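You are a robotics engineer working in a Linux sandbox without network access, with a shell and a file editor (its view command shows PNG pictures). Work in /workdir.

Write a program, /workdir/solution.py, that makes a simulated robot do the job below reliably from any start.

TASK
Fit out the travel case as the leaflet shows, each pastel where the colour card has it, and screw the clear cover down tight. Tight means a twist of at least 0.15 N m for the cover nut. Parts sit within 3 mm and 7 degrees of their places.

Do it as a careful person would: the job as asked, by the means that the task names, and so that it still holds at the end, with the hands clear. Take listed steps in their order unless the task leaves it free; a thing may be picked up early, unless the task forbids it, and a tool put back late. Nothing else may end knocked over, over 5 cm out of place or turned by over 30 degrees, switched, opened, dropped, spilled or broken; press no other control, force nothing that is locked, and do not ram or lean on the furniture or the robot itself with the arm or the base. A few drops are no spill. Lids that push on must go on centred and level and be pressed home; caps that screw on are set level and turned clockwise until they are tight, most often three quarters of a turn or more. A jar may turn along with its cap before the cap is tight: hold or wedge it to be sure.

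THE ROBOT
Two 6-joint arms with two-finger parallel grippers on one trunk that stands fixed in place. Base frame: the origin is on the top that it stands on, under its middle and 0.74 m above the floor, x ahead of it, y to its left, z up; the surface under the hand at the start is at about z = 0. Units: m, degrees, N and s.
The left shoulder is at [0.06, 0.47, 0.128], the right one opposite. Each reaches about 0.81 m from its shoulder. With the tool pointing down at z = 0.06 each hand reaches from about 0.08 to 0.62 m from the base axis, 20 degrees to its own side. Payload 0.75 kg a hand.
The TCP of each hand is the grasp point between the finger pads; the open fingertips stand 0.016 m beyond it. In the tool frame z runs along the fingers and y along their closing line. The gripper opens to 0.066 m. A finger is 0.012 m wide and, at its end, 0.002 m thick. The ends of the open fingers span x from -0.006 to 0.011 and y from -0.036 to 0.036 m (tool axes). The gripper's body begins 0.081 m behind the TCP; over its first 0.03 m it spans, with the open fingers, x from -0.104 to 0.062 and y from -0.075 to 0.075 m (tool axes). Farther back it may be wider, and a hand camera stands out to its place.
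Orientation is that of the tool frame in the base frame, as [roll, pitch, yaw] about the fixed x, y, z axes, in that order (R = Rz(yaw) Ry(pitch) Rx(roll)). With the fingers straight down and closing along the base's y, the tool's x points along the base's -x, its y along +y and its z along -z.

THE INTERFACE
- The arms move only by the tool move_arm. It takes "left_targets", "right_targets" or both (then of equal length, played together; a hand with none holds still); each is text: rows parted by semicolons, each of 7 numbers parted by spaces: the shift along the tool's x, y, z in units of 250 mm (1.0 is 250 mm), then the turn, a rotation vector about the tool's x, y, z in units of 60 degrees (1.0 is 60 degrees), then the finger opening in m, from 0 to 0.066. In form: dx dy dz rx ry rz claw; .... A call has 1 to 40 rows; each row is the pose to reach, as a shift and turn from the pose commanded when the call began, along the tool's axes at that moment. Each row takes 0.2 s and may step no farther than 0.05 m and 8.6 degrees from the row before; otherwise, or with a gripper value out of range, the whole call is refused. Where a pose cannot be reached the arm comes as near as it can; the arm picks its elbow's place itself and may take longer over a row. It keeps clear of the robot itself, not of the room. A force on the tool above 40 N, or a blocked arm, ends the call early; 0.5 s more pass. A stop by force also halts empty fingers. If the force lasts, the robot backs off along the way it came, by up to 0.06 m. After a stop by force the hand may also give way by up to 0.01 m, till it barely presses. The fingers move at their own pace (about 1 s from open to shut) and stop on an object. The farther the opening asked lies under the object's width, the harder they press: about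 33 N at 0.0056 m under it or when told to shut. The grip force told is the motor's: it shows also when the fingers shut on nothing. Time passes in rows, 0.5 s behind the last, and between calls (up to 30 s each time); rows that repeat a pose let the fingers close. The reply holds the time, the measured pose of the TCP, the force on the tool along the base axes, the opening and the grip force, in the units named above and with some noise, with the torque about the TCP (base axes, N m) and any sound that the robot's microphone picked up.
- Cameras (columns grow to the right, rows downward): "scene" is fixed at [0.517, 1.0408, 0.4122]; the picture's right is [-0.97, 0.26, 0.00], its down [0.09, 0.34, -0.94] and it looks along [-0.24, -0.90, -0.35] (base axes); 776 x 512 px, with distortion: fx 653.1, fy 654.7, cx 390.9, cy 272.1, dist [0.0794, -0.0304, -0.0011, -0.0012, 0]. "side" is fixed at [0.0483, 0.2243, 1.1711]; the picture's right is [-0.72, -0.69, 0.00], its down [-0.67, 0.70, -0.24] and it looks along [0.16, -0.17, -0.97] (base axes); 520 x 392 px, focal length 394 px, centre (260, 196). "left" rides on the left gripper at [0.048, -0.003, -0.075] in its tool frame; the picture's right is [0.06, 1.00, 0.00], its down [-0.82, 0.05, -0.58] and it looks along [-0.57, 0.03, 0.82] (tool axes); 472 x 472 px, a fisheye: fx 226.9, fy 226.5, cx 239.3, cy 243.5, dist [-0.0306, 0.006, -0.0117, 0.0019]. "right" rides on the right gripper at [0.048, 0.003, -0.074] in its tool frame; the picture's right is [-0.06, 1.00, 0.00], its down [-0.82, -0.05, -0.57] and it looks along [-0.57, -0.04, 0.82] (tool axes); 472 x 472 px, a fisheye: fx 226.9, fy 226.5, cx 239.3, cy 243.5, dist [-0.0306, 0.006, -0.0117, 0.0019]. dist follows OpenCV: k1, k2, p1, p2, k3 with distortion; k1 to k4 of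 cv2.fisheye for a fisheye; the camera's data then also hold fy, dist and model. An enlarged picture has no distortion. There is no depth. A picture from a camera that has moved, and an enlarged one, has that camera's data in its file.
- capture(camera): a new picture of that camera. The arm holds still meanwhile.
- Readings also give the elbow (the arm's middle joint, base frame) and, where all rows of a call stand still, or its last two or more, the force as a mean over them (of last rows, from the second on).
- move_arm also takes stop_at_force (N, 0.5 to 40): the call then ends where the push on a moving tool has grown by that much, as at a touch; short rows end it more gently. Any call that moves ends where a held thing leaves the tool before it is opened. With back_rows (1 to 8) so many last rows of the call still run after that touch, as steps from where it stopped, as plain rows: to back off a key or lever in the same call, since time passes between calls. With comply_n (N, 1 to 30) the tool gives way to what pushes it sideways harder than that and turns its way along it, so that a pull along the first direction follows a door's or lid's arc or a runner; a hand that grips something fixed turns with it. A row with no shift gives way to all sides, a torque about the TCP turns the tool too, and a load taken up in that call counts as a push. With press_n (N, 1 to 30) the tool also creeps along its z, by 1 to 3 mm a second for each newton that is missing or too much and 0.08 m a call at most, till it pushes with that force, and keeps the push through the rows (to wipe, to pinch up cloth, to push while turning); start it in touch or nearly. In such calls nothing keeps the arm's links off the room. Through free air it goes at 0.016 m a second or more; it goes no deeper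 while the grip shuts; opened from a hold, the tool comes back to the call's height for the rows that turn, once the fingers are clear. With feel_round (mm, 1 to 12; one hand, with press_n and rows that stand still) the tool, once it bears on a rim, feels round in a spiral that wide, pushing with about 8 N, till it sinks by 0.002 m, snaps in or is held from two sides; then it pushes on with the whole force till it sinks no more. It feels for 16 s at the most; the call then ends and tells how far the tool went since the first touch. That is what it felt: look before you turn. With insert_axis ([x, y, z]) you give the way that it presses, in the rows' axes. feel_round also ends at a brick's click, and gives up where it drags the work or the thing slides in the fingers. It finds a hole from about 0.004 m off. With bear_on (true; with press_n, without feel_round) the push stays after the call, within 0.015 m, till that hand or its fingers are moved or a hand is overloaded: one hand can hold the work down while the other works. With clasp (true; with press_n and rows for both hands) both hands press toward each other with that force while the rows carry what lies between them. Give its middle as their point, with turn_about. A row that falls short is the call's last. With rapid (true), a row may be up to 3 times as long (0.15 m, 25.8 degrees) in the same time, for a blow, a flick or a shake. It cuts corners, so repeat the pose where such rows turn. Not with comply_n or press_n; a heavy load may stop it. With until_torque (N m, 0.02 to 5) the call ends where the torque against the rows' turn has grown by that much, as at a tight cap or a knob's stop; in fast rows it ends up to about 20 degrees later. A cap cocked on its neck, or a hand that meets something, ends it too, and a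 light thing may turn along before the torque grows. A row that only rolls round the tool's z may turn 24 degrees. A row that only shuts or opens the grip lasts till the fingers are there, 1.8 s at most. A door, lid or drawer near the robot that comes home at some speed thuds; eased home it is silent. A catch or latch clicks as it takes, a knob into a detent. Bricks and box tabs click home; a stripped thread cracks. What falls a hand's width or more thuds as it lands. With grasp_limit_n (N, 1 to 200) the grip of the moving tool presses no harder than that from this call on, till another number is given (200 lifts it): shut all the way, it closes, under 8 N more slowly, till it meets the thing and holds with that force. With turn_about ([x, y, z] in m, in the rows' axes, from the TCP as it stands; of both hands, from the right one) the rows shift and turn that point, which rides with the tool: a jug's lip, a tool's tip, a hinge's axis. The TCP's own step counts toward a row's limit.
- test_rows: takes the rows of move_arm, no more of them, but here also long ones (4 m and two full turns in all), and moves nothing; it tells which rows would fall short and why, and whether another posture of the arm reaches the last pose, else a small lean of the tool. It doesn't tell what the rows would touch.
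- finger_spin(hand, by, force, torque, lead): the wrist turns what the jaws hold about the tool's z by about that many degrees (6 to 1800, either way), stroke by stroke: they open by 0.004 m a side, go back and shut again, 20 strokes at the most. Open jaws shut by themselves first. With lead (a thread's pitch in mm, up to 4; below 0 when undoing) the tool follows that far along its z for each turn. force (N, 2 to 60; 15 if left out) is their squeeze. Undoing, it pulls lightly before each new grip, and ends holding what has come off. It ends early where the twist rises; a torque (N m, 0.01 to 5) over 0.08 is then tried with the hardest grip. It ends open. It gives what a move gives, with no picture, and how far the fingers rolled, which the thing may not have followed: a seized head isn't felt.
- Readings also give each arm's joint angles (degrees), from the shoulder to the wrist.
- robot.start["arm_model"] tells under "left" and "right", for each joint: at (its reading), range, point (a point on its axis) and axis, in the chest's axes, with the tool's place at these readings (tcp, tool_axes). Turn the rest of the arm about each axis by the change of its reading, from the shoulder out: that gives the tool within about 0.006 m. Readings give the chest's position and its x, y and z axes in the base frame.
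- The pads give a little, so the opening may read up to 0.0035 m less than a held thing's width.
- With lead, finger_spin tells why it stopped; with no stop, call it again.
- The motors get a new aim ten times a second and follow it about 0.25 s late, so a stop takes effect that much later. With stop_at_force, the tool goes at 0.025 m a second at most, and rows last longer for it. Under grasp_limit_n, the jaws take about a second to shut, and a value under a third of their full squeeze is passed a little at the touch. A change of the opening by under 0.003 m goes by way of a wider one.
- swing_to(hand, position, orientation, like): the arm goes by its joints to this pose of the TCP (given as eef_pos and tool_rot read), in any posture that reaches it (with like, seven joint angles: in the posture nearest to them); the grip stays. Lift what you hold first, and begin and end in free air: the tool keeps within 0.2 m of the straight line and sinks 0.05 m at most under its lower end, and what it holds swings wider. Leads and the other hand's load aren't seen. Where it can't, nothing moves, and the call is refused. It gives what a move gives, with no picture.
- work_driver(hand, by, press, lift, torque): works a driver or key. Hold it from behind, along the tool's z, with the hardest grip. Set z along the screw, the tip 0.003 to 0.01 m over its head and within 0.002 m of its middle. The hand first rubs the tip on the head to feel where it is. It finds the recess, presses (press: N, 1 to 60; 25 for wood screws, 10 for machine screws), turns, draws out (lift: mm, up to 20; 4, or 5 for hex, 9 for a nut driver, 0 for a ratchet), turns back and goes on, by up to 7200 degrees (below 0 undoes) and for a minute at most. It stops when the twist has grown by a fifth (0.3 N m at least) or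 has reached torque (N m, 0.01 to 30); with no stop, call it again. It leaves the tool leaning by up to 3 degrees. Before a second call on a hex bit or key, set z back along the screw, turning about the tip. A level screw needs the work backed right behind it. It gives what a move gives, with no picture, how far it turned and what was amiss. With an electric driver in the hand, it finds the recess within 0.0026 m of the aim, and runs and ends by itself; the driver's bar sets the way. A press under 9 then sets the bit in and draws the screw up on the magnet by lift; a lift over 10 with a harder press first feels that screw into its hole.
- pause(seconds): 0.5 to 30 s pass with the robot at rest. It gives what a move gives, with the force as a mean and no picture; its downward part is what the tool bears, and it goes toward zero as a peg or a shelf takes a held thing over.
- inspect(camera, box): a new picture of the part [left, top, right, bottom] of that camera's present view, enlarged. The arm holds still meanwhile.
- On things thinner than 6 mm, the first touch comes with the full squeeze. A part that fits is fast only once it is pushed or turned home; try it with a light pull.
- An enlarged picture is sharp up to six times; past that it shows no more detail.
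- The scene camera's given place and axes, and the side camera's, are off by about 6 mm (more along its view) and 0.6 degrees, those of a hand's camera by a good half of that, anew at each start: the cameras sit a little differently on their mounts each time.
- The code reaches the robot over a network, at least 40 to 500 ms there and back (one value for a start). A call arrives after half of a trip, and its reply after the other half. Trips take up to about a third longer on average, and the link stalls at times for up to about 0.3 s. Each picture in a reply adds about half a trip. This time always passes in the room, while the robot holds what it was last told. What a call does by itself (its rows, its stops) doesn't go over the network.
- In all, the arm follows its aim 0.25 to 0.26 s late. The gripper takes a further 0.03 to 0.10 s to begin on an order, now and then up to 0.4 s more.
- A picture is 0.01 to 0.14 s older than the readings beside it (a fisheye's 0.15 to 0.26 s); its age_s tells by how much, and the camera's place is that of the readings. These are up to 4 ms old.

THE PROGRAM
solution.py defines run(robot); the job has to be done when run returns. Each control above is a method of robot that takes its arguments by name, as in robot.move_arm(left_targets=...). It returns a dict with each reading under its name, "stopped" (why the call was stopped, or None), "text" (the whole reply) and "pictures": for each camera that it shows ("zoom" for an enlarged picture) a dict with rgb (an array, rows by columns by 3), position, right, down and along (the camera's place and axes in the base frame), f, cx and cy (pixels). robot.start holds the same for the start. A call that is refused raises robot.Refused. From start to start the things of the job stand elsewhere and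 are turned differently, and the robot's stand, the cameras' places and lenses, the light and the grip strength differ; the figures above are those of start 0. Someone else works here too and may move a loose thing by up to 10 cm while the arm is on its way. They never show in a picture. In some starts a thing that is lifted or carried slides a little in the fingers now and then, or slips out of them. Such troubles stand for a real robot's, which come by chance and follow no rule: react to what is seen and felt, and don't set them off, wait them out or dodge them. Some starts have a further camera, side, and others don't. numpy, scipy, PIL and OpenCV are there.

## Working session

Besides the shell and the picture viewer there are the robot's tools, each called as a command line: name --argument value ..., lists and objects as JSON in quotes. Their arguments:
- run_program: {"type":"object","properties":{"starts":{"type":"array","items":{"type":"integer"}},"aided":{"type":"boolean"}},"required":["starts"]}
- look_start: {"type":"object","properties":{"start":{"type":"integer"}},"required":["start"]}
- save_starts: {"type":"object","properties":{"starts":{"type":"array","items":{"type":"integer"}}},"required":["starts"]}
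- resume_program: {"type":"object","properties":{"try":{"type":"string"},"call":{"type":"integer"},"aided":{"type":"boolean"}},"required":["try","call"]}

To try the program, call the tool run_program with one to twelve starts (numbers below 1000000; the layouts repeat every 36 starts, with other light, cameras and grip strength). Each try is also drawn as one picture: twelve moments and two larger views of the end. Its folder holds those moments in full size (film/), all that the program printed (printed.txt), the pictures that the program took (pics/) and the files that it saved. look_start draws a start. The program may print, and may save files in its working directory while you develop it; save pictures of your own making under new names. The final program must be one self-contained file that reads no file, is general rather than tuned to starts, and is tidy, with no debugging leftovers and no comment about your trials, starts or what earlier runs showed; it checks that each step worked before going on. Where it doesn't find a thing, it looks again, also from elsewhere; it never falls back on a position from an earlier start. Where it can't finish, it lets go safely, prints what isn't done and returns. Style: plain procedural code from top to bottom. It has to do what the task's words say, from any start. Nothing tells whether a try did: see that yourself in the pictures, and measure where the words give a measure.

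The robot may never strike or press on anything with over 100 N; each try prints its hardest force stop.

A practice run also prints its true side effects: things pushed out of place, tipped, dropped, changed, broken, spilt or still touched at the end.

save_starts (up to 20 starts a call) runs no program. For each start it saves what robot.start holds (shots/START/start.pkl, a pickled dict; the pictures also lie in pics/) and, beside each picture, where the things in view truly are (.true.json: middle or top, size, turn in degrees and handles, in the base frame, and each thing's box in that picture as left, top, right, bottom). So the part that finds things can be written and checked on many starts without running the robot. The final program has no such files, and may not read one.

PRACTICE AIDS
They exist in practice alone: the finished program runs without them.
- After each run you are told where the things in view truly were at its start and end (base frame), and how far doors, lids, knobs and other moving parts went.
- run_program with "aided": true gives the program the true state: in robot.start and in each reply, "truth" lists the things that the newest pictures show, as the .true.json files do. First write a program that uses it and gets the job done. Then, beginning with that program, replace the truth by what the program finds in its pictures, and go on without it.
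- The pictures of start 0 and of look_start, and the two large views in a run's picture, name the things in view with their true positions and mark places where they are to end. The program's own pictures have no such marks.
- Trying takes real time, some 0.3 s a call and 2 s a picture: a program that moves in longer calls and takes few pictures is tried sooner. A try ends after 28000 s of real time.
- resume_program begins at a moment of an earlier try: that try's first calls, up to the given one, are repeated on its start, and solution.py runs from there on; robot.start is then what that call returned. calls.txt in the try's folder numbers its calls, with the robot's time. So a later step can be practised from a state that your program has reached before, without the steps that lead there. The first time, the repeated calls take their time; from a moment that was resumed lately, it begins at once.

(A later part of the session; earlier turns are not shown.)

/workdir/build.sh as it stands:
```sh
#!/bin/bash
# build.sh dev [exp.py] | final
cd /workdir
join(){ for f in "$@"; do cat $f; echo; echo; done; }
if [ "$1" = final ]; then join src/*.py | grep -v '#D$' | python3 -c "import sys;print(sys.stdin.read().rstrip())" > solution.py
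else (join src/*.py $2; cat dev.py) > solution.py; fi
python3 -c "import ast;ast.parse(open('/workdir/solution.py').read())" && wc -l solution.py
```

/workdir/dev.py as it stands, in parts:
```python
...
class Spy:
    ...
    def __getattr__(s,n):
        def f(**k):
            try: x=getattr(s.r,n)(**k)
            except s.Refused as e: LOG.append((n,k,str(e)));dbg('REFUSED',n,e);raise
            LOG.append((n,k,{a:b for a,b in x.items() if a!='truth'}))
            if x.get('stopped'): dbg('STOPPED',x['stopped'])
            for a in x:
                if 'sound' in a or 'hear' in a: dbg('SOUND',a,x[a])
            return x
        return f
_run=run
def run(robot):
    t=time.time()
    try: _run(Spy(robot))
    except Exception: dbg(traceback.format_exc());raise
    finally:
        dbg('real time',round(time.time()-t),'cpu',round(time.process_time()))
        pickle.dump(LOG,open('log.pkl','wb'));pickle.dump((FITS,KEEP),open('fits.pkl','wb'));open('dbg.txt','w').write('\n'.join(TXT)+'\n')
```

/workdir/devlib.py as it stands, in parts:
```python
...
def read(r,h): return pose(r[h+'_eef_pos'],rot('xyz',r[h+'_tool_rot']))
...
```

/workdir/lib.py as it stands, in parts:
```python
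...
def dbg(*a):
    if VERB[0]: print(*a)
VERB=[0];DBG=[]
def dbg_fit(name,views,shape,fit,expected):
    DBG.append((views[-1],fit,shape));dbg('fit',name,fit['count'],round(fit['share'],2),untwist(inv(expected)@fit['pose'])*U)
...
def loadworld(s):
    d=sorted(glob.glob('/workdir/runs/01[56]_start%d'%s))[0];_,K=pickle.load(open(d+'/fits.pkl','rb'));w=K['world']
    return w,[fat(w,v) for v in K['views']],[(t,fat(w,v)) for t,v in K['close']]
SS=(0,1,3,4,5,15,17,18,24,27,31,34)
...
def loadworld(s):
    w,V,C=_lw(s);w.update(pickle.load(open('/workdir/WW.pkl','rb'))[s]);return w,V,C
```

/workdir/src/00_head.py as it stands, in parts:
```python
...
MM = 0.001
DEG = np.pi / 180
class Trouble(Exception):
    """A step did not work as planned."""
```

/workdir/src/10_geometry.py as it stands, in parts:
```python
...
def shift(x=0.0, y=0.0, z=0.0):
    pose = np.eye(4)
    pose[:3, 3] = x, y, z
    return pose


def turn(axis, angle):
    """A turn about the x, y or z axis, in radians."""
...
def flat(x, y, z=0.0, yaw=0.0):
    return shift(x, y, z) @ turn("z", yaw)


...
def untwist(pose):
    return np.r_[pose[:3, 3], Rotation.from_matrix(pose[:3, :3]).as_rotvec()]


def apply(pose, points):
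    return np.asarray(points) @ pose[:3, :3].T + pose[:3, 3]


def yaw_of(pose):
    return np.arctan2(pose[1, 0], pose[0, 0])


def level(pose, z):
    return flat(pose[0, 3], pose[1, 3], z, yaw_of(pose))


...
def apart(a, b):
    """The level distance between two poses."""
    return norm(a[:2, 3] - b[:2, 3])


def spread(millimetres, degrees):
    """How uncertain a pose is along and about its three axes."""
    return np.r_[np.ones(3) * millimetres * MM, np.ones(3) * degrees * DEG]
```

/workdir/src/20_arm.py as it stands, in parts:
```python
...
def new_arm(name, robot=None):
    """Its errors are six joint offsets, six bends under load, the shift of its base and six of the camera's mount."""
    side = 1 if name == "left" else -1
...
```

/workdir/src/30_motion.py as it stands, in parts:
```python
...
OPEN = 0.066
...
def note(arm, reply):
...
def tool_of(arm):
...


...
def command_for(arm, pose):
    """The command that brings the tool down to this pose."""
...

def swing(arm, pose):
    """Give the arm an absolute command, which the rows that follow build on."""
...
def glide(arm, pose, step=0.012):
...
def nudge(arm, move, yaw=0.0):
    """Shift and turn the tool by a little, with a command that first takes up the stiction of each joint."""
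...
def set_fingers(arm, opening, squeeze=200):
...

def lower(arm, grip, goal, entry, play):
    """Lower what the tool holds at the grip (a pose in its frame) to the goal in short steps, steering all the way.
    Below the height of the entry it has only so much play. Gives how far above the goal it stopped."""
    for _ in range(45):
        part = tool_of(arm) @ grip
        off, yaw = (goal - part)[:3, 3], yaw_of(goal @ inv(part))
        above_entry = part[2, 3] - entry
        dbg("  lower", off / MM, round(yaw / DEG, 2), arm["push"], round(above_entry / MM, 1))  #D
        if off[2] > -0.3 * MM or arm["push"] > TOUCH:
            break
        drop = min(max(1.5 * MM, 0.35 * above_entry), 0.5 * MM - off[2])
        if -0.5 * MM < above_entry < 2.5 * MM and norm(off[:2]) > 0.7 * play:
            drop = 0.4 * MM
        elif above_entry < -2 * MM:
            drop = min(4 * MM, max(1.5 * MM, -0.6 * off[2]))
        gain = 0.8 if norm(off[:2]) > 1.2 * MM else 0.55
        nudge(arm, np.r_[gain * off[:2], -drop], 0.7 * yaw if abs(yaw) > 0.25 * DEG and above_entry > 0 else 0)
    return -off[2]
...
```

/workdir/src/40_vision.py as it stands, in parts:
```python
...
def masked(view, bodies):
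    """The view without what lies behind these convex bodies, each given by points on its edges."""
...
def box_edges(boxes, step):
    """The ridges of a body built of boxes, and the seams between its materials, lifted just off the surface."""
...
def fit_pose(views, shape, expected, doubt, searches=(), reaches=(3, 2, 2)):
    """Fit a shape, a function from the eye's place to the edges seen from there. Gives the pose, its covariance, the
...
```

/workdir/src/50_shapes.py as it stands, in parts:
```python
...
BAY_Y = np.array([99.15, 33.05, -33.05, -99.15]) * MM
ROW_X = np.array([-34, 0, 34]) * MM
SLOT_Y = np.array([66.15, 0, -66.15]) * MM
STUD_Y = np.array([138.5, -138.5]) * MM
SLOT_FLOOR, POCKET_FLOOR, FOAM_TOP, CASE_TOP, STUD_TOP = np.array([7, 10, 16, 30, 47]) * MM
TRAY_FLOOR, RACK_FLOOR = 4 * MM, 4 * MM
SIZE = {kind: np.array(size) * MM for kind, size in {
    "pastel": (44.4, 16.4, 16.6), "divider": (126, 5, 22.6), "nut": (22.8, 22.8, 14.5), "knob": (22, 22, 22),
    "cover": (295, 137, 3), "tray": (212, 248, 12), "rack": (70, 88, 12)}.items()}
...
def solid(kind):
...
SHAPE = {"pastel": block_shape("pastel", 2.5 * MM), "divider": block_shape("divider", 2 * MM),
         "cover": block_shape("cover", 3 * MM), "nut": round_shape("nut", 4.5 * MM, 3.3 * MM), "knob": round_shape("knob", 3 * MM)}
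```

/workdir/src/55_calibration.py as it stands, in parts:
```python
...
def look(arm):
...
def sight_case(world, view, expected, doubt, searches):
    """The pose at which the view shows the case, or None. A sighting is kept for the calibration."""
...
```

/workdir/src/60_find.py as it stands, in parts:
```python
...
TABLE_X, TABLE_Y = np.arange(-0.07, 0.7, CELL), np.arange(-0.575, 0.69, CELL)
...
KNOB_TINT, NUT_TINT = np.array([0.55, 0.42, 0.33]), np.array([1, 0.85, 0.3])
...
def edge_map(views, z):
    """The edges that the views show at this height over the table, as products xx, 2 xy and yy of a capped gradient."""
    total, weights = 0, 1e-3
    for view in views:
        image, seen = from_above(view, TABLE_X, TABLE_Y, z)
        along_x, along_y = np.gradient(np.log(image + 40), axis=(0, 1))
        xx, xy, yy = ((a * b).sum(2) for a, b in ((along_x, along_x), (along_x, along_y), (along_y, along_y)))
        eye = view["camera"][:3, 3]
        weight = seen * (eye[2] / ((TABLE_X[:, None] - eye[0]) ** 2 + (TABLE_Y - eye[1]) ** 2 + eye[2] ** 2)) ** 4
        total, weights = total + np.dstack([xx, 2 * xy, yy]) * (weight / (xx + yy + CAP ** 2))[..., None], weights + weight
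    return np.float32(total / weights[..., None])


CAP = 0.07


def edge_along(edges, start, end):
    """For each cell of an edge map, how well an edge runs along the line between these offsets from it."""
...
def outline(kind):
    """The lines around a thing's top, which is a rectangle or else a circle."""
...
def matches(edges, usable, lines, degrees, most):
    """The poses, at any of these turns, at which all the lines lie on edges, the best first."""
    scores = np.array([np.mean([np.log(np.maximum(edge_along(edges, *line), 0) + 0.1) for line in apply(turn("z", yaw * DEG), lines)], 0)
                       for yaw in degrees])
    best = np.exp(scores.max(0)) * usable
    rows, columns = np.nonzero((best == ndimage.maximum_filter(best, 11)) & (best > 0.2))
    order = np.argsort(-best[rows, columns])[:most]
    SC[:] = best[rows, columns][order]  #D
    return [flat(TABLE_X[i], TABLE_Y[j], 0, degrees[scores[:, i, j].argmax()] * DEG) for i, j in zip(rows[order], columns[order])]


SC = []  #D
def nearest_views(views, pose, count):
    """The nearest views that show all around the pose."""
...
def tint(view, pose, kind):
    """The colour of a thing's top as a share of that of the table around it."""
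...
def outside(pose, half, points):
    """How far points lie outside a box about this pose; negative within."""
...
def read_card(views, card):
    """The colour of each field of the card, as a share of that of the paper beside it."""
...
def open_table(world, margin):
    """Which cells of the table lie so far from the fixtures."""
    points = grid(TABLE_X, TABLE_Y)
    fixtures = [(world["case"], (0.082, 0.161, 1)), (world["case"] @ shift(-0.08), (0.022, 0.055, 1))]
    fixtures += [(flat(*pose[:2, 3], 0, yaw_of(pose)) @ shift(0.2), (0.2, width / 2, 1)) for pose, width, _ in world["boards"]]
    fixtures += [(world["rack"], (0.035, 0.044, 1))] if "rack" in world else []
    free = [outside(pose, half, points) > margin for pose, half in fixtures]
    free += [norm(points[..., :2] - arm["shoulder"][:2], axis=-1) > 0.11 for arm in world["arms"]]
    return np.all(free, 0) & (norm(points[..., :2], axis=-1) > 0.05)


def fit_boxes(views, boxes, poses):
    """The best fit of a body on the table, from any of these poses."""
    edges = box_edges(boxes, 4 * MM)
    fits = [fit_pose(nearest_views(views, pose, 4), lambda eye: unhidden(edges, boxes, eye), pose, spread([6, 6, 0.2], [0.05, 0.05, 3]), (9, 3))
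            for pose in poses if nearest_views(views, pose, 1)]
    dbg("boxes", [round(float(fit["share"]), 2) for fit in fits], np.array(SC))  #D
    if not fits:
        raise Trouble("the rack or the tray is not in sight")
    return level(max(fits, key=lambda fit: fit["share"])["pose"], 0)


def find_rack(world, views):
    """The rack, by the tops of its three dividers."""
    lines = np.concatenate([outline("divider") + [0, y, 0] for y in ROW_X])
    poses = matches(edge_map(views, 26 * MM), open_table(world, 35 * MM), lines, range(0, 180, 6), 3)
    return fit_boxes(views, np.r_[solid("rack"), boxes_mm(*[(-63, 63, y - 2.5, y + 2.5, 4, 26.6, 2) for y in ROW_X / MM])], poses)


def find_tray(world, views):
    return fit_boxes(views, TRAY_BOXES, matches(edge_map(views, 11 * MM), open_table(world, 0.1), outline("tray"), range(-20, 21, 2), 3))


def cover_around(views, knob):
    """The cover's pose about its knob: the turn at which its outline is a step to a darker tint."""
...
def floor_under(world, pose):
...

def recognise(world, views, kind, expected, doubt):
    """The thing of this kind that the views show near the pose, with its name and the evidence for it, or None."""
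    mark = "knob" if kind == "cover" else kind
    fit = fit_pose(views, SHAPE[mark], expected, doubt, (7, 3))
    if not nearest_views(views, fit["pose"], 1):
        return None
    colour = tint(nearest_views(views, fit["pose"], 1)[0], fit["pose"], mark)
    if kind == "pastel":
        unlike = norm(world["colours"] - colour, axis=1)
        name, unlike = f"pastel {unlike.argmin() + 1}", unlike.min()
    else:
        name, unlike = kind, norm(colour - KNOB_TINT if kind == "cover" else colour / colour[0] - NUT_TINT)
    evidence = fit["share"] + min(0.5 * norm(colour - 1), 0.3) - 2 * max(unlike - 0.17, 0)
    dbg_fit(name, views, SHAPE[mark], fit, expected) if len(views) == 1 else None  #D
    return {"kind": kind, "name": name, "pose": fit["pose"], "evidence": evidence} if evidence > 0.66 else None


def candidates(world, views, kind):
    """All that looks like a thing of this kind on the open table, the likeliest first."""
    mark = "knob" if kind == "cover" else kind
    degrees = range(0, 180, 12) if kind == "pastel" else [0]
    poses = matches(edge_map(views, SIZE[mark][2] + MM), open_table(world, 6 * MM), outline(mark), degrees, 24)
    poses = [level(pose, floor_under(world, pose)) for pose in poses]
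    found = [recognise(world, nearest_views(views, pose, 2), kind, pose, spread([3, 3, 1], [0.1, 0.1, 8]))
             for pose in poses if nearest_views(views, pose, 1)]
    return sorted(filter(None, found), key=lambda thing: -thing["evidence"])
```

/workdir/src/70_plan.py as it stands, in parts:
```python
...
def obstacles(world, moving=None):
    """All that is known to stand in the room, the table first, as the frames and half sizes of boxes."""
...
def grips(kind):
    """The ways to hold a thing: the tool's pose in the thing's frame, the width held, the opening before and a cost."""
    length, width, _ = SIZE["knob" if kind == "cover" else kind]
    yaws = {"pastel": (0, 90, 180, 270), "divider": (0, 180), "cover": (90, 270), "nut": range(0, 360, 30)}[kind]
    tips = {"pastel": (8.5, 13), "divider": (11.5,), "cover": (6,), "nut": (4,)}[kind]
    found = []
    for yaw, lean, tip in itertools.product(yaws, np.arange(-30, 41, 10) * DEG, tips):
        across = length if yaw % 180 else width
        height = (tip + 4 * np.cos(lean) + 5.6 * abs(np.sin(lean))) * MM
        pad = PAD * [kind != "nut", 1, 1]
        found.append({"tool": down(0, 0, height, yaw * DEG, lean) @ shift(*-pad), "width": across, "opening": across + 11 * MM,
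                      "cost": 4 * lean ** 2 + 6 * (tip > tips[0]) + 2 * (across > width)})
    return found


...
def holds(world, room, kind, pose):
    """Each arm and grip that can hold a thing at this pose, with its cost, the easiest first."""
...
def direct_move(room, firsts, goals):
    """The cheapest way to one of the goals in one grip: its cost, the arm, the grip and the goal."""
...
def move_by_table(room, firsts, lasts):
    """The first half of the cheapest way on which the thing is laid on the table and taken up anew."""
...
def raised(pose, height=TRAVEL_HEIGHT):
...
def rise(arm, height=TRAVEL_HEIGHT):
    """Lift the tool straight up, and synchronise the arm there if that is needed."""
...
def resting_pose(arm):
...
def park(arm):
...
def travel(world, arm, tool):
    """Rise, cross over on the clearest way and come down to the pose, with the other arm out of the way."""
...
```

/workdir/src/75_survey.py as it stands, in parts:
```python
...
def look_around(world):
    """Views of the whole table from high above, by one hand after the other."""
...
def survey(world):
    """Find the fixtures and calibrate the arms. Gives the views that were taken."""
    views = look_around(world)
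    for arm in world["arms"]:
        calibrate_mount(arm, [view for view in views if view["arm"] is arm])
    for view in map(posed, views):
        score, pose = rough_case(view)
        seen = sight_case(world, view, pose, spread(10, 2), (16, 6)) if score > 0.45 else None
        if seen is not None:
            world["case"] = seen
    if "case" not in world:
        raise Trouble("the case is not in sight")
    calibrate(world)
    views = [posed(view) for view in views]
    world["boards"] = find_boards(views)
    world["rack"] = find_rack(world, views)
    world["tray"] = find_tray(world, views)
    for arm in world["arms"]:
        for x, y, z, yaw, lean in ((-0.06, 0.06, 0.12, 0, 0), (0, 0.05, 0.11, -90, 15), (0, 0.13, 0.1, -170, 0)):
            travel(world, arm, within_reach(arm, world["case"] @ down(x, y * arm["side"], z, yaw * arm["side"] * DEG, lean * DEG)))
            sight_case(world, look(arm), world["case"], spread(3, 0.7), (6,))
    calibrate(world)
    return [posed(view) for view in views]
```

```bash
cd /workdir; python3 - <<'E'
s=open('/workdir/src/60_find.py').read()
s=s.replace("CAP = 0.07\n\n\n","").replace("CAP ** 2","0.028 ** 2").replace("SC = []  #D\n","").replace("    SC[:] = best[rows, columns][order]  #D\n","")
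s=s.replace('''"""The poses, at any of these turns, at which all the lines lie on edges, the best first."""''','''"""The poses, at any of these turns, at which all the lines lie on edges, with their scores and the best first."""''')
s=s.replace("    return [flat(TABLE_X[i], TABLE_Y[j], 0, degrees[scores[:, i, j].argmax()] * DEG) for i, j in zip(rows[order], columns[order])]","    return [(best[i, j], flat(TABLE_X[i], TABLE_Y[j], 0, degrees[scores[:, i, j].argmax()] * DEG))\n            for i, j in zip(rows[order], columns[order])]")
s=s.replace("def fit_boxes(views, boxes, poses):","def fit_boxes(views, boxes, found):").replace("from any of these poses","from any of these matches").replace("            for pose in poses if nearest_views(views, pose, 1)]\n    dbg(","            for _, pose in found if nearest_views(views, pose, 1)]\n    dbg(").replace(", np.array(SC))",")")
s=s.replace("range(0, 180, 6), 3)","range(0, 180, 6), 2)").replace("range(-20, 21, 2), 3)","range(-20, 21, 2), 2)")
a=s.index('def recognise')
s=s[:a]+'''def recognise(world, views, kind, expected, doubt):
    """What the views show of a thing of this kind near the pose: its pose, its colour and the evidence for it."""
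    mark = "knob" if kind == "cover" else kind
    fit = fit_pose(views, SHAPE[mark], expected, doubt, (8, 3))
    thing = {"kind": kind, "pose": fit["pose"], "evidence": 0}
    for view in nearest_views(views, fit["pose"], 1):
        colour = tint(view, fit["pose"], mark)
        unlike = {"pastel": norm(world["colours"] - colour, axis=1).min(), "cover": norm(colour - KNOB_TINT),
                  "nut": norm(colour / colour[0] - NUT_TINT), "divider": 0}[kind]
        thing.update(colour=colour, evidence=fit["share"] + min(0.5 * norm(colour - 1), 0.3) - 2 * max(unlike - 0.17, 0))
    if len(views) == 1: dbg_fit(kind, views, SHAPE[mark], fit, expected); dbg("   evidence", round(thing["evidence"], 2), thing.get("colour"))  #D
    return thing


def find_loose(world, views, kind):
    """All that looks like a thing of this kind on the open table."""
    mark = "knob" if kind == "cover" else kind
    degrees = range(0, 180, 12) if kind == "pastel" else [0]
    found = []
    for score, pose in matches(edge_map(views, SIZE[mark][2] + MM), open_table(world, 6 * MM), outline(mark), degrees, 20):
        if score > 0.5 and nearest_views(views, pose, 1):
            thing = recognise(world, nearest_views(views, pose, 2), kind, level(pose, floor_under(world, pose)), spread([3, 3, 1], [0.1, 0.1, 8]))
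            found.append({**thing, "evidence": thing["evidence"] + 2 * (score - 0.7)})
    return [thing for thing in found if thing["evidence"] > 0.5]
'''
open('/workdir/src/60_find.py','w').write(s)

s=open('/workdir/src/75_survey.py').read()
s=s.replace('''    world["rack"] = find_rack''','''    world["colours"] = read_card(views, world["boards"][0][0])
    world["rack"] = find_rack''')
s=s.replace('''    world["tray"] = find_tray(world, views)
''','''    world["tray"] = find_tray(world, views)
    world["loose"] = [{"kind": "divider", "pose": world["rack"] @ shift(0, y, RACK_FLOOR)} for y in ROW_X]
''')
s+='''

def take_stock(world, views):
    """Note where the parts lie that are still to be fitted."""
    wanted = [place["kind"] for place in world["to do"] if place["kind"] != "divider"]
    found = [thing for kind in sorted(set(wanted)) for thing in find_loose(world, views, kind)]
    for thing in found:
        thing["evidence"] -= 0.25 * sum(apart(thing["pose"], pose) < 10 * MM for pose in world["vacant"])
    world["loose"] = [thing for thing in world["loose"] if thing["kind"] == "divider"]
    for thing in sorted(found, key=lambda thing: -thing["evidence"]):
        if thing["kind"] in wanted and all(apart(thing["pose"], other["pose"]) > 17 * MM for other in world["loose"]):
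            if thing["kind"] == "cover":
                thing["pose"] = cover_around(nearest_views(views, thing["pose"], 3), thing["pose"])
            wanted.remove(thing["kind"])
            world["loose"].append(thing)
    world["stock taken"] = True
    dbg("STOCK missing", wanted, [(t["kind"], round(float(t["evidence"]), 2)) for t in world["loose"][-3:] if "evidence" in t], len(found))  #D


def choices(world, place):
    """The loose things that belong at the place. Pastels are shared out among all open pockets by their colours."""
    things = [thing for thing in world["loose"] if thing["kind"] == place["kind"]]
    if place["kind"] != "pastel" or not things:
        return things
    pockets = [other for other in world["to do"] if other["kind"] == "pastel"]
    unlike = np.array([[norm(thing["colour"] - world["colours"][pocket["field"]]) for pocket in pockets] for thing in things])
    return [things[i] for i, j in zip(*linear_sum_assignment(np.minimum(unlike, 0.5))) if pockets[j] is place and unlike[i, j] < 0.36]
'''
open('/workdir/src/75_survey.py','w').write(s)

s=open('/workdir/src/30_motion.py').read()
a=s.index('def lower')
s=s[:a]+'''def lower(arm, held, goal, entry, play):
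    """Lower what the tool holds (a pose in its frame) to the goal in short steps, steering all the way, till it is there
    or bears on something. For the last stretch, the entry, it has only so much play. Gives the height that is left."""
    free_push, wiggles = None, 0
    for _ in range(50):
        part = tool_of(arm) @ held
        off, yaw = (goal - part)[:3, 3], yaw_of(goal @ inv(part))
        above_entry = -off[2] - entry
        dbg("  lower", off / MM, round(yaw / DEG, 2), arm["push"], round(above_entry / MM, 1))  #D
        if free_push is None or above_entry > 1.5 * MM:
            free_push = np.clip(arm["push"], 1.5, 6)
        if off[2] > -0.2 * MM:
            break
        if arm["push"] > free_push + 2.5:
            if off[2] > -2 * MM or norm(off[:2]) < 0.3 * MM or wiggles == 2 or arm["push"] > 14:
                break
            wiggles += 1
            nudge(arm, np.r_[off[:2], 0])
            continue
        drop = min(max(1.5 * MM, 0.35 * above_entry), 0.5 * MM - off[2])
        if -0.5 * MM < above_entry < 2.5 * MM and norm(off[:2]) > 0.7 * play:
            drop = 0.5 * MM
        elif above_entry < -2 * MM:
            drop = min(4 * MM, max(1.2 * MM, -0.6 * off[2]))
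        gain = 0.8 if norm(off[:2]) > 1.2 * MM else 0.55
        nudge(arm, np.r_[gain * off[:2], -drop], 0.7 * yaw if abs(yaw) > 0.25 * DEG and above_entry > 0 else 0)
    return -off[2]
'''
open('/workdir/src/30_motion.py','w').write(s)
E
cat > src/80_handle.py <<'E'
# ---------------------------------------------------------------- taking up and setting down

SQUEEZE = {"divider": 200, "pastel": 14, "cover": 200, "nut": 20}
ENTRY = {"divider": 23 * MM, "pastel": 6 * MM, "cover": 17 * MM, "nut": 14 * MM}
PLAY = {"divider": 0.6 * MM, "pastel": 1.2 * MM, "cover": 1.2 * MM, "nut": 0.8 * MM}
HOVER = {"divider": 36 * MM, "pastel": 25 * MM, "cover": 31 * MM, "nut": 28 * MM}


def take_off_list(things, thing):
    things[:] = [other for other in things if other is not thing]


def look_at(world, arm, thing):
    """Find the thing's pose anew from close by."""
    view = look(arm)
    seen = recognise(world, [view], thing["kind"], thing["pose"], spread([4, 4, 0.7], [0.3, 0.3, 3 if thing["kind"] == "divider" else 8]))
    if seen["evidence"] < 0.68:
        world["vacant"].append(thing["pose"])
        world["stock taken"] = False
        raise Trouble(f"the {thing['kind']} is not where it was")
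    if thing["kind"] == "cover":
        seen["pose"] = flat(*seen["pose"][:3, 3], yaw_of(thing["pose"]))
    thing.update(seen)


def take_up(world, arm, thing, grip):
    kind, held = thing["kind"], inv(grip["tool"])
    glide(arm, shift(z=22 * MM) @ thing["pose"] @ grip["tool"])
    if lower(arm, held, thing["pose"], 10 * MM, 4 * MM) > 3 * MM:
        raise Trouble(f"the fingers don't get around the {kind}")
    set_fingers(arm, 0, SQUEEZE[kind])
    dbg("width", arm["width"])  #D
    if not -4 * MM < arm["width"] - grip["width"] < 2 * MM or arm["width"] < 2 * MM:
        set_fingers(arm, min(max(grip["opening"], arm["width"] + 6 * MM), OPEN))
        raise Trouble(f"the fingers missed the {kind}")
    take_off_list(world["loose"], thing)
    arm["load"] = thing
    thing.update(held=held, grip=grip)


def look_at_load(arm):
    """Find how the thing lies in the fingers. Gives the view, less what the thing hides."""
    view, thing = look(arm), arm["load"]
    kind, closing = thing["kind"], abs(thing["held"][1, :3])
    expected = view["tool"] @ thing["held"]
    fit = fit_pose([view], SHAPE[kind], expected, spread(2.5 - 1.8 * closing, 0.7 + 3 * closing), (10, 4))
    dbg_fit("held", [view], SHAPE[kind], fit, expected)  #D
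    if fit["share"] > 0.4:
        thing["held"] = inv(view["tool"]) @ fit["pose"]
    return masked(view, [apply(view["tool"] @ thing["held"], box_edges(solid("knob" if kind == "cover" else kind), 8 * MM)[:, :3])])


def let_go(world, arm):
    thing, arm["load"] = arm["load"], None
    thing["pose"] = tool_of(arm) @ thing["held"]
    world["loose"].append(thing)
    set_fingers(arm, thing["grip"]["opening"])
    rise(arm)


def lay_down(world, arm, spot):
    """Lay what the hand holds on the table."""
    thing = arm["load"]
    travel(world, arm, shift(z=18 * MM) @ spot @ inv(thing["held"]))
    look_at_load(arm)
    lower(arm, thing["held"], spot, 2 * MM, 10 * MM)
    let_go(world, arm)
    thing["pose"] = level(thing["pose"], spot[2, 3])


def case_as_seen(world, view):
    seen = sight_case(world, view, world["case"], spread(2, 0.5), (4,))
    return world["case"] if seen is None else seen


def insert(world, arm, seat):
    """Line up what the hand holds with its seat, a pose in the case's frame, and lower it home."""
    thing = arm["load"]
    kind, goal = thing["kind"], world["case"] @ seat
    for _ in range(6):
        travel(world, arm, shift(z=HOVER[kind]) @ goal @ inv(thing["held"]))
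        goal = case_as_seen(world, look_at_load(arm)) @ seat
        off = untwist(inv(goal) @ tool_of(arm) @ thing["held"])
        dbg("line up", off * U)  #D
        if norm(off[3:5]) > 4 * DEG:
            continue
        left = lower(arm, thing["held"], goal, ENTRY[kind], PLAY[kind])
        dbg("LEFT", kind, round(left / MM, 1))  #D
        if left < (13 * MM if kind == "nut" else 2 * MM):
            return
    raise Trouble(f"the {kind} does not go home")


def screw_down(arm):
    for _ in range(8):
        reply = note(arm, arm["robot"].finger_spin(hand=arm["name"], by=1800, force=15, torque=0.22, lead=1))
        arm["in step"] = False
        dbg(reply["text"])  #D
        if reply["stopped"] or "twist" in reply["text"]:
            break
    arm["command"] = command_for(arm, tool_of(arm))
E
cat > src/90_job.py <<'E'
# ---------------------------------------------------------------- the job

def list_places():
    """The places to fill, in the leaflet's order, with their poses in the case's frame."""
    places = [{"kind": "divider", "name": f"divider {k + 1}", "seat": flat(0, y, SLOT_FLOOR)} for k, y in enumerate(SLOT_Y)]
    places += [{"kind": "pastel", "name": f"pastel {k % 3 + 1} of bay {k // 3 + 1}", "seat": flat(x, y, POCKET_FLOOR, np.pi / 2), "field": k}
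               for k, (y, x) in enumerate(itertools.product(BAY_Y, ROW_X))]
    places += [{"kind": "cover", "name": "the cover", "seat": flat(0, 0, CASE_TOP, np.pi / 2)}]
    return places + [{"kind": "nut", "name": f"nut {k + 1}", "seat": flat(0, y, CASE_TOP + SIZE["cover"][2])} for k, y in enumerate(STUD_Y)]


def plan(world, thing, place):
    """The arm, the grip and the goal for the thing's next move, and whether that is its last."""
    room, kind = obstacles(world, thing), thing["kind"]
    goals = [world["case"] @ place["seat"] @ turn("z", yaw * DEG) for yaw in range(0, 360, 30 if kind == "nut" else 180)]
    firsts, lasts = holds(world, room, kind, thing["pose"]), holds(world, room, kind, goals[0])
    direct = direct_move(room, [hold for hold in firsts if hold[2]["fits"]], goals)
    by_table = move_by_table(room, firsts, [hold for hold in lasts if hold[2]["fits"]]) if direct[0] > 3 else [np.inf]
    dbg("PLAN", place["name"], round(direct[0], 1), round(by_table[0], 1))  #D
    if min(direct[0], by_table[0]) == np.inf:
        raise Trouble(f"no grip takes the {kind} to its place")
    return (*direct[1:], True) if direct[0] < by_table[0] + 2.5 else (*by_table[1:], False)


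def check_seat(world, arm, thing, place):
    view = look(arm)
    kind = thing["kind"]
    corners = apply(place["seat"], box_edges(solid("knob" if kind == "cover" else kind), 1)[:, :3])
    box = np.r_[np.c_[corners.min(0) - MM, corners.max(0) + MM].ravel(), 0][None]
    goal = case_as_seen({**world, "fitted": {**world["fitted"], place["name"]: box}}, view) @ place["seat"]
    fit = fit_pose([view], SHAPE[kind], goal, spread(2, 3), (5,))
    dbg_fit("seated", [view], SHAPE[kind], fit, goal)  #D
    world["fitted"][place["name"]] = box
    take_off_list(world["loose"], thing)


def advance(world, place):
    """Move the part for this place once. Tells whether it is home now."""
    if not world["stock taken"] or not choices(world, place):
        take_stock(world, look_around(world))
    if not choices(world, place):
        raise Trouble("it is nowhere in sight")
    thing = min(choices(world, place), key=lambda thing: apart(thing["pose"], world["case"] @ place["seat"]))
    arm, grip, goal, last = plan(world, thing, place)
    arm["opening"] = grip["opening"]
    travel(world, arm, raised(thing["pose"] @ grip["tool"], 0.075))
    look_at(world, arm, thing)
    if all(other is not thing for other in choices(world, place)):
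        return False
    take_up(world, arm, thing, grip)
    if not last:
        lay_down(world, arm, goal)
        return False
    insert(world, arm, inv(world["case"]) @ goal)
    if thing["kind"] == "nut":
        screw_down(arm)
    let_go(world, arm)
    glide(arm, tool_of(arm))
    check_seat(world, arm, thing, place)
    return True


def fill(world, place):
    for _ in range(6):
        try:
            if advance(world, place):
                return
        except Trouble as trouble:
            dbg("TROUBLE", trouble)  #D
            for arm in world["arms"]:
                if arm["load"]:
                    raise
    raise Trouble("it failed too often")


def run(robot):
    world = {"arms": [new_arm(name, robot) for name in ("left", "right")], "to do": list_places(), "fitted": {}, "vacant": []}
    try:
        for arm in world["arms"][::-1]:
            note(arm, robot.start)
            swing(arm, resting_pose(arm))
        take_stock(world, survey(world))
        while world["to do"]:
            fill(world, world["to do"][0])
            world["to do"].pop(0)
    except Trouble as trouble:
        print(f"Not done: {', '.join(place['name'] for place in world['to do'][:1])} ({trouble}).")
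    for arm in world["arms"]:
        park(arm)
E
python3 - <<'E'
s=open('/workdir/src/70_plan.py').read()
s=s.replace('''+ 2 * (across > width)})''','''+ 2 * (across > width), "fits": across == width and not (kind == "nut" and lean)})''')
open('/workdir/src/70_plan.py','w').write(s)
s=open('/workdir/dev.py').read()
s=s.replace("_run=run\n","""_run=run
_ts=take_stock
def slim(v): return {**{k:x for k,x in v.items() if k not in('image','free','field','arm')},'hand':v['arm']['name']}
def take_stock(world,views):
    import copy
    KEEP.setdefault('stock',[]).append((copy.deepcopy({**world,'arms':[{**a,'robot':None} for a in world['arms']]}),[slim(v) for v in views]));_ts(world,views)
""")
open('/workdir/dev.py','w').write(s)
E
cat > t6.py <<'E'
import lib
from lib import *
for s in SS[int(sys.argv[1])::2]:
    w,V,C=loadworld(s);w['colours']=read_card(V,w['boards'][0][0]);w['to do']=list_places();w['vacant']=[];t0=time.time()
    w["loose"] = [{"kind": "divider", "pose": w["rack"] @ shift(0, y, RACK_FLOOR)} for y in ROW_X]
    VERB[0]=1;take_stock(w,V);VERB[0]=0;o=[];t1=time.time();DBG.clear()
    pickle.dump(w,open('/tmp/w%d.pkl'%s,'wb'))
    while w['to do']:
        p=w['to do'][0];c=choices(w,p)
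        if c:
            t=min(c,key=lambda thing: apart(thing["pose"], w["case"] @ p["seat"]));x=''
            for _ in range(3):
                try: a,g,goal,last=plan(w,t,p)
                except Trouble: x+='FAIL';break
                x+=a['name'][0].upper()+'%d'%round(np.arcsin(g['tool'][2,0])/-DEG);t['pose']=goal
                if last:break
            o.append(x)
            if p['kind']!='pastel':take_off_list(w['loose'],t)
            else: t['colour']=t['colour']*9
        else:o.append('NONE')
        w['to do'].pop(0)
    print(s,' '.join(o),round(t1-t0),round(time.time()-t1))
E
python3 t6.py 0 > /tmp/a 2>&1 & python3 t6.py 1; wait; cat /tmp/a
```

```text
fit cover 68 0.5 [-0.99 -2.85  0.29  0.   -0.    0.04]
   evidence 0.69 [0.44 0.47 0.53]
fit cover 67 0.42 [-1.5   2.02  0.31 -0.   -0.   -0.19]
   evidence 0.62 [0.41 0.43 0.49]
fit pastel 96 0.59 [ 7.32 -0.19 -0.1  -0.    0.   -2.18]
   evidence -0.7 [1.72 1.72 1.68]
fit pastel 96 0.36 [-0.03 -1.59  0.42  0.   -0.    2.69]
   evidence -0.86 [1.6  1.68 1.78]
fit pastel 96 0.38 [ 0.45  0.58  0.06 -0.   -0.    4.83]
   evidence 0.57 [1.18 1.22 1.24]
cover score 333.21546856562304 117.66717346509301
STOCK missing [] [('pastel', 1.12), ('pastel', 1.04), ('pastel', 0.75)] 17
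1 L0 L0 L0 L10 R0L0 L-30 R-30 L0 R-20L0 R20 L0 R-30 R10 R10 R20 L0 L0 R-20R0 9 3
fit pastel 96 0.39 [ 1.11  0.83  0.05 -0.   -0.    3.15]
   evidence -0.59 [1.44 1.51 1.61]
cover score 249.9430290857951 130.46692661444348
STOCK missing [] [('pastel', 1.34), ('pastel', 1.18), ('pastel', 1.06)] 23
4 L0 L0 L0 R0L0 R10L0 L0 R-20L0 L-20L0 L30 R-20 L0 R0L0 R10 R0L0 R20 L0 L0 L-20L0 8 6
fit pastel 96 0.48 [-2.47 -1.12 -0.12  0.   -0.   -0.87]
   evidence -0.84 [1.66 1.66 1.62]
fit pastel 96 0.42 [-5.58 -2.28  0.43 -0.   -0.    1.22]
   evidence -0.1 [1.33 1.41 1.51]
cover score 353.70098368326825 132.1801802317302
STOCK missing [] [('cover', 1.32), ('pastel', 1.32), ('pastel', 1.3)] 20
15 L0 L0 L0 R0L0 L-20 L0 R0L0 L-30 R10L0 L0 R-30 R0L0 R10 R10 R20 L0 L0 R0 7 4
fit pastel 96 0.56 [-3.2  -1.1   0.34 -0.   -0.   -0.49]
   evidence -2.07 [1.86 1.83 1.92]
cover score 352.1700796286266 124.881267229716
STOCK missing [] [('pastel', 1.02), ('pastel', 0.86), ('pastel', 0.85)] 17
18 L0 L0 L0 R0L0 R0L0 R0L0 L0 R0L0 R20L0 R20 L10 R-30 R10 R10 NONE L0 L0 R0 7 6
fit cover 68 0.34 [-3.24  4.81 -1.03 -0.   -0.    0.04]
   evidence 0.16 [0.22 0.21 0.22]
fit nut 82 0.73 [ 0.55 -1.93  0.41  0.    0.    0.05]
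   evidence -0.31 [0.32 0.33 0.36]
fit pastel 96 0.59 [-1.05  7.41 -1.86 -0.    0.   -0.29]
   evidence 0.89 [0.22 0.22 0.22]
fit pastel 96 0.38 [-0.17 -0.35 -0.16 -0.   -0.    0.73]
   evidence -1.44 [1.69 1.84 2.01]
fit pastel 96 0.38 [ 0.09 -1.23  0.38  0.   -0.   -7.29]
   evidence -1.33 [1.68 1.82 1.96]
fit pastel 96 0.83 [ -2.27 -14.72   0.53   0.01  -0.    -0.39]
   evidence -2.67 [2.36 2.34 2.31]
cover score 369.32623767852783 126.74587345123294
STOCK missing [] [('cover', 1.4), ('pastel', 1.23), ('pastel', 1.21)] 19
27 L0 L0 L10 L0 R0L0 R0L0 R-30 L0 R10L0 R-20 L0 R0L10 R10 L20 R-20 L0 L0 R-10R0 8 8
fit pastel 96 0.47 [-1.9   0.12  0.08  0.    0.   -1.88]
   evidence 0.06 [1.46 1.49 1.59]
fit pastel 82 0.38 [ 3.87  0.42  0.24 -0.    0.    1.69]
   evidence -0.03 [1.49 1.52 1.54]
fit pastel 96 0.47 [-5.4  -2.4   0.52 -0.   -0.   -1.78]
   evidence 0.7 [1.27 1.27 1.24]
fit pastel 96 0.79 [ -1.94 -11.56   0.65   0.    -0.     9.71]
   evidence 0.48 [1.48 1.49 1.49]
cover score 355.33868432044983 93.6461001634598
STOCK missing [] [('pastel', 1.2), ('pastel', 1.19), ('nut', 0.99)] 16
34 L0 L0 L0 R0L0 R20L0 R0L0 L0 R-30 R0L0 R10 R20 R-20 R0 R10 R10 L0 L0 R0 8 4
fit pastel 96 0.37 [-2.28  0.76  0.31 -0.    0.   -1.58]
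   evidence -1.46 [1.78 1.85 1.98]
fit pastel 83 0.54 [-4.87 -3.36  1.26  0.   -0.   -4.9 ]
   evidence -0.23 [1.52 1.56 1.62]
fit pastel 96 0.52 [15.56  0.92 -0.34 -0.    0.01  0.29]
   evidence -0.45 [1.63 1.64 1.58]
cover score 464.8200419743856 177.2633937199911
STOCK missing [] [('pastel', 1.32), ('pastel', 1.26), ('nut', 1.04)] 17
0 L0 L0 L10 R0L0 R0L0 L-30L0 R-30 L0 R0L0 R-20 R-20 R30 R10 R10 L20 L0 L0 R-20R0 9 7
fit pastel 82 0.3 [ 4.22 -0.17  0.02 -0.    0.    1.13]
   evidence 0.26 [1.34 1.38 1.35]
fit pastel 96 0.55 [-1.52 -0.19  0.03 -0.   -0.   -0.48]
   evidence 0.64 [1.28 1.31 1.36]
fit pastel 96 0.45 [-2.11 -0.73 -0.09 -0.    0.    2.04]
   evidence 0.64 [1.21 1.22 1.22]
fit pastel 71 0.21 [-0.8  -9.34  0.97  0.   -0.   14.75]
   evidence 0.37 [0.67 0.65 0.62]
fit pastel 96 0.31 [-1.37  2.01  0.2  -0.    0.   -1.85]
   evidence 0.46 [1.17 1.18 1.15]
cover score 313.78933016459155 87.40608731905621
STOCK missing [] [('pastel', 1.41), ('pastel', 1.36), ('pastel', 1.21)] 19
3 L0 L0 L0 R10L0 R0L0 L0 R0L0 R0L0 L0 R-20 R-30 R-30 R10 R10 R-20 L0 L0 R0 8 4
fit cover 67 0.39 [-2.93  1.21  0.36 -0.   -0.    0.21]
   evidence 0.5 [0.46 0.48 0.57]
fit nut 82 0.48 [ 9.71 -1.04 -1.1   0.    0.    0.32]
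   evidence -0.5 [0.27 0.26 0.3 ]
fit pastel 96 0.35 [-0.44  0.73  0.2  -0.   -0.    2.92]
   evidence -0.73 [1.47 1.57 1.72]
fit pastel 96 0.46 [-1.73 -0.19  0.15  0.   -0.   -3.  ]
   evidence -1.14 [1.61 1.7  1.89]
cover score 205.877932548523 70.46098581949873
STOCK missing [] [('pastel', 1.31), ('cover', 1.3), ('pastel', 1.28)] 16
5 L0 L0 L0 L-10 R0L0 R0L0 R0L0 R0L0 R0L0 R20 R-20 R30 R20 R10 L20 L0 L0 R0 7 6
fit cover 68 0.42 [-2.93  3.82  0.52 -0.   -0.   -0.  ]
   evidence 0.55 [0.46 0.48 0.56]
fit pastel 96 0.41 [ 0.22  0.74  0.1  -0.   -0.    2.64]
   evidence -2.45 [2.01 2.13 2.36]
fit pastel 96 0.36 [-1.33 -0.46  0.33  0.   -0.   -2.35]
   evidence -5.15 [2.8  2.92 3.09]
fit pastel 96 0.53 [ 2.45  1.92  0.03  0.    0.   -7.2 ]
   evidence -0.52 [1.67 1.67 1.62]
fit pastel 96 0.56 [13.13  0.47 -0.34 -0.    0.    2.35]
   evidence -0.71 [1.73 1.73 1.68]
fit pastel 96 0.5 [  1.31 -20.55   0.53   0.     0.    -8.29]
   evidence -0.55 [1.71 1.68 1.55]
cover score 380.7498146692912 134.48832448323571
STOCK missing [] [('pastel', 1.21), ('pastel', 1.13), ('pastel', 0.91)] 17
17 L0 L0 L0 R30L0 L0 R20L0 L30L0 R10L0 R10L0 R-20 R-20 R30 R10 R10 R-20 L0 L0 R0 8 6
fit cover 62 0.54 [-4.93  0.48  0.61  0.   -0.    0.05]
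   evidence 0.75 [0.41 0.42 0.49]
fit pastel 96 0.54 [ 0.    0.31 -0.11  0.    0.   -4.41]
   evidence -0.64 [1.56 1.65 1.63]
fit pastel 96 0.37 [-4.39  0.38  0.18  0.   -0.    3.18]
   evidence -1.51 [1.67 1.79 1.99]
fit pastel 96 0.52 [-6.32 -2.45  0.77 -0.   -0.   -4.01]
   evidence 0.21 [1.32 1.37 1.4 ]
fit pastel 96 0.47 [-2.73 -0.88 -0.15 -0.    0.   -0.06]
   evidence 0.52 [1.22 1.18 1.19]
cover score 340.6867526372274 99.64209230740869
STOCK missing [] [('pastel', 1.3), ('pastel', 1.22), ('pastel', 1.15)] 18
24 L0 L0 L0 R0L0 R0L0 R0L0 R-30 R0L0 R0L0 L10 L20 R30 R10 R10 R-10 L0 L0 R-20R0 9 6
fit pastel 96 0.36 [ 2.13  1.35  0.07 -0.   -0.    3.73]
   evidence -1.36 [1.63 1.71 1.84]
cover score 278.1914008458456 72.94638792673749
STOCK missing [] [('pastel', 1.32), ('pastel', 1.13), ('pastel', 1.0)] 21
31 L0 L0 L0 R0L0 R0L0 R0L0 R0L0 L10 L10 R20 R-30 R-30 R10 L0 R20 L0 L0 R0 8 5
```

```bash
cd /workdir; python3 - <<'E'
s=open('/workdir/src/60_find.py').read()
a=s.index('    free = [outside(pose, half, points) > margin');b=s.index('def fit_boxes')
s=s[:a]+'''    fixtures += [(shift(*arm["shoulder"]) @ shift(-0.1), (0.17, 0.085, 1)) for arm in world["arms"]]
    return np.all([outside(pose, half, points) > margin for pose, half in fixtures], 0) & (norm(points, axis=-1) > 0.055)


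'''+s[b:]
open('/workdir/src/60_find.py','w').write(s)
E
sed -i "s/{a:b for a,b in x.items() if a!='truth'}/x/" dev.py
./build.sh dev
```

```text
1291 solution.py
```

run_program --starts '[0,4]' --aided true

```text
start 0: the program ran to its end; ended at 788 s after 494 calls; force stops 0; side effects: case blue is still touched; picture: runs/017_start0/film.png
truly, at the start (base frame, m): case divider middle [0.196, 0.1, 0.015], turned 0.0 degrees; case divider middle [0.23, 0.1, 0.015], turned 0.0 degrees; case divider middle [0.264, 0.1, 0.015], turned 0.0 degrees; yellow half stick middle [0.561, 0.019, 0.008], turned 74.0 degrees; orange half stick middle [0.168, -0.309, 0.008], turned -111.0 degrees; red half stick middle [0.49, -0.204, 0.008], turned -102.0 degrees; pink half stick middle [0.494, -0.292, 0.008], turned -10.0 degrees; purple half stick middle [0.143, 0.161, 0.008], turned 84.0 degrees; blue half stick middle [0.325, -0.266, 0.012], turned -77.0 degrees; teal half stick middle [0.496, -0.099, 0.008], turned -132.0 degrees; green half stick middle [0.397, -0.412, 0.008], turned 96.0 degrees; brown half stick middle [0.132, -0.104, 0.008], turned 31.0 degrees; white half stick middle [0.243, -0.042, 0.008], turned 173.0 degrees; grey half stick middle [0.397, -0.294, 0.012], turned 73.0 degrees; black half stick middle [0.182, -0.178, 0.008], turned 30.0 degrees; clear case cover middle [0.294, 0.458, 0.011], turned -86.0 degrees
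truly, at the end (base frame, m): case divider middle [0.383, 0.033, 0.018], turned 90.0 degrees; case divider middle [0.384, 0.099, 0.018], turned 90.0 degrees; case divider middle [0.384, 0.165, 0.018], turned 90.0 degrees; yellow half stick middle [0.419, 0.197, 0.018], turned 90.0 degrees; orange half stick middle [0.384, 0.198, 0.018], turned -90.0 degrees; red half stick middle [0.35, 0.198, 0.018], turned -92.0 degrees; pink half stick middle [0.494, -0.292, 0.008], turned -10.0 degrees; purple half stick middle [0.143, 0.161, 0.008], turned 84.0 degrees; blue half stick middle [0.329, -0.444, 0.207], turned -179.0 degrees; teal half stick middle [0.496, -0.099, 0.008], turned -132.0 degrees; green half stick middle [0.397, -0.412, 0.008], turned 96.0 degrees; brown half stick middle [0.132, -0.104, 0.008], turned 31.0 degrees; white half stick middle [0.243, -0.042, 0.008], turned 173.0 degrees; grey half stick middle [0.397, -0.294, 0.012], turned 73.0 degrees; black half stick middle [0.182, -0.178, 0.008], turned 30.0 degrees; clear case cover middle [0.294, 0.458, 0.011], turned -86.0 degrees
Not done: pastel 1 of bay 2 (the pastel does not go home).

start 4: the program ran to its end; ended at 468 s after 291 calls; force stops 0; side effects: none; picture: runs/017_start4/film.png
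truly, at the start (base frame, m): case divider middle [0.146, 0.15, 0.015], turned 0.0 degrees; case divider middle [0.18, 0.15, 0.015], turned 0.0 degrees; case divider middle [0.214, 0.15, 0.015], turned 0.0 degrees; yellow half stick middle [0.14, 0.048, 0.008], turned 91.0 degrees; orange half stick middle [0.436, -0.124, 0.008], turned 1.0 degrees; red half stick middle [0.213, -0.188, 0.012], turned 85.0 degrees; pink half stick middle [0.086, -0.164, 0.008], turned 136.0 degrees; purple half stick middle [0.074, 0.033, 0.008], turned 79.0 degrees; blue half stick middle [0.588, -0.254, 0.008], turned 130.0 degrees; teal half stick middle [0.346, -0.027, 0.008], turned 0.0 degrees; green half stick middle [-0.005, 0.1, 0.008], turned -74.0 degrees; brown half stick middle [0.236, -0.353, 0.008], turned -47.0 degrees; white half stick middle [0.366, -0.348, 0.008], turned 175.0 degrees; grey half stick middle [0.173, -0.165, 0.008], turned -89.0 degrees; black half stick middle [0.221, -0.118, 0.012], turned 142.0 degrees; clear case cover middle [0.276, 0.482, 0.011], turned -2.0 degrees
truly, at the end (base frame, m): case divider middle [0.335, 0.085, 0.018], turned 90.0 degrees; case divider middle [0.335, 0.15, 0.018], turned 90.0 degrees; case divider middle [0.335, 0.217, 0.018], turned 90.0 degrees; yellow half stick middle [0.14, 0.048, 0.008], turned 91.0 degrees; orange half stick middle [0.109, -0.021, 0.008], turned 92.0 degrees; red half stick middle [0.301, 0.249, 0.018], turned 90.0 degrees; pink half stick middle [0.086, -0.164, 0.008], turned 136.0 degrees; purple half stick middle [0.074, 0.033, 0.008], turned 79.0 degrees; blue half stick middle [0.588, -0.254, 0.008], turned 130.0 degrees; teal half stick middle [0.346, -0.027, 0.008], turned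 0.0 degrees; green half stick middle [-0.005, 0.1, 0.008], turned -74.0 degrees; brown half stick middle [0.236, -0.353, 0.008], turned -47.0 degrees; white half stick middle [0.366, -0.348, 0.008], turned 175.0 degrees; grey half stick middle [0.173, -0.165, 0.008], turned -89.0 degrees; black half stick middle [0.221, -0.118, 0.012], turned 142.0 degrees; clear case cover middle [0.276, 0.482, 0.011], turned -2.0 degrees
Not done: pastel 2 of bay 1 (stopped in row 6 (left hand): the held thing left the tool; the commanded pose is now the measured one).
```

```bash
cd /workdir; for d in runs/017*; do echo $d; grep -E "PLAN|LEFT|TROUBLE|STOP|Error|REFUSED|SOUND|real time" $d/dbg.txt | cut -c1-130|tr -s ' ' | tr '\n' '|'; echo; done
```

```text
runs/017_start0
47 PLAN divider 1 0.9 inf|81 LEFT divider -0.0|85 PLAN divider 2 0.9 inf|122 LEFT divider 1.1|126 PLAN divider 3 1.1 inf|161 LEFT divider 1.3|165 PLAN pastel 1 of bay 1 inf 0.6|194 PLAN pastel 1 of bay 1 0.6 inf|225 LEFT pastel 1.7|229 PLAN pastel 2 of bay 1 inf 0.6|256 PLAN pastel 2 of bay 1 0.6 inf|285 LEFT pastel 1.8|289 PLAN pastel 3 of bay 1 inf 5.6|318 PLAN pastel 3 of bay 1 0.6 inf|349 LEFT pastel 1.0|353 PLAN pastel 1 of bay 2 3.0 0.6|386 LEFT pastel 3.1|405 LEFT pastel 4.7|426 LEFT pastel 4.0|449 LEFT pastel 6.5|468 LEFT pastel 2.4|492 LEFT pastel 4.0|492 TROUBLE the pastel does not go home|494 real time 637 cpu 34|
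runs/017_start4
47 PLAN divider 1 0.9 inf|75 LEFT divider 20.1|95 LEFT divider 0.3|99 PLAN divider 2 0.9 inf|132 LEFT divider -0.3|136 PLAN divider 3 0.9 inf|173 LEFT divider 0.1|177 PLAN pastel 1 of bay 1 3.1 0.6|206 PLAN pastel 1 of bay 1 0.6 inf|235 LEFT pastel 1.4|239 PLAN pastel 2 of bay 1 inf 0.8|270 PLAN pastel 2 of bay 1 0.6 inf|288 STOPPED stopped in row 6 (left hand): the held thing left the tool; the commanded pose is now the measured one|288 TROUBLE stopped in row 6 (left hand): the held thing left the tool; the commanded pose is now the measured one|291 real time 344 cpu 28|
```

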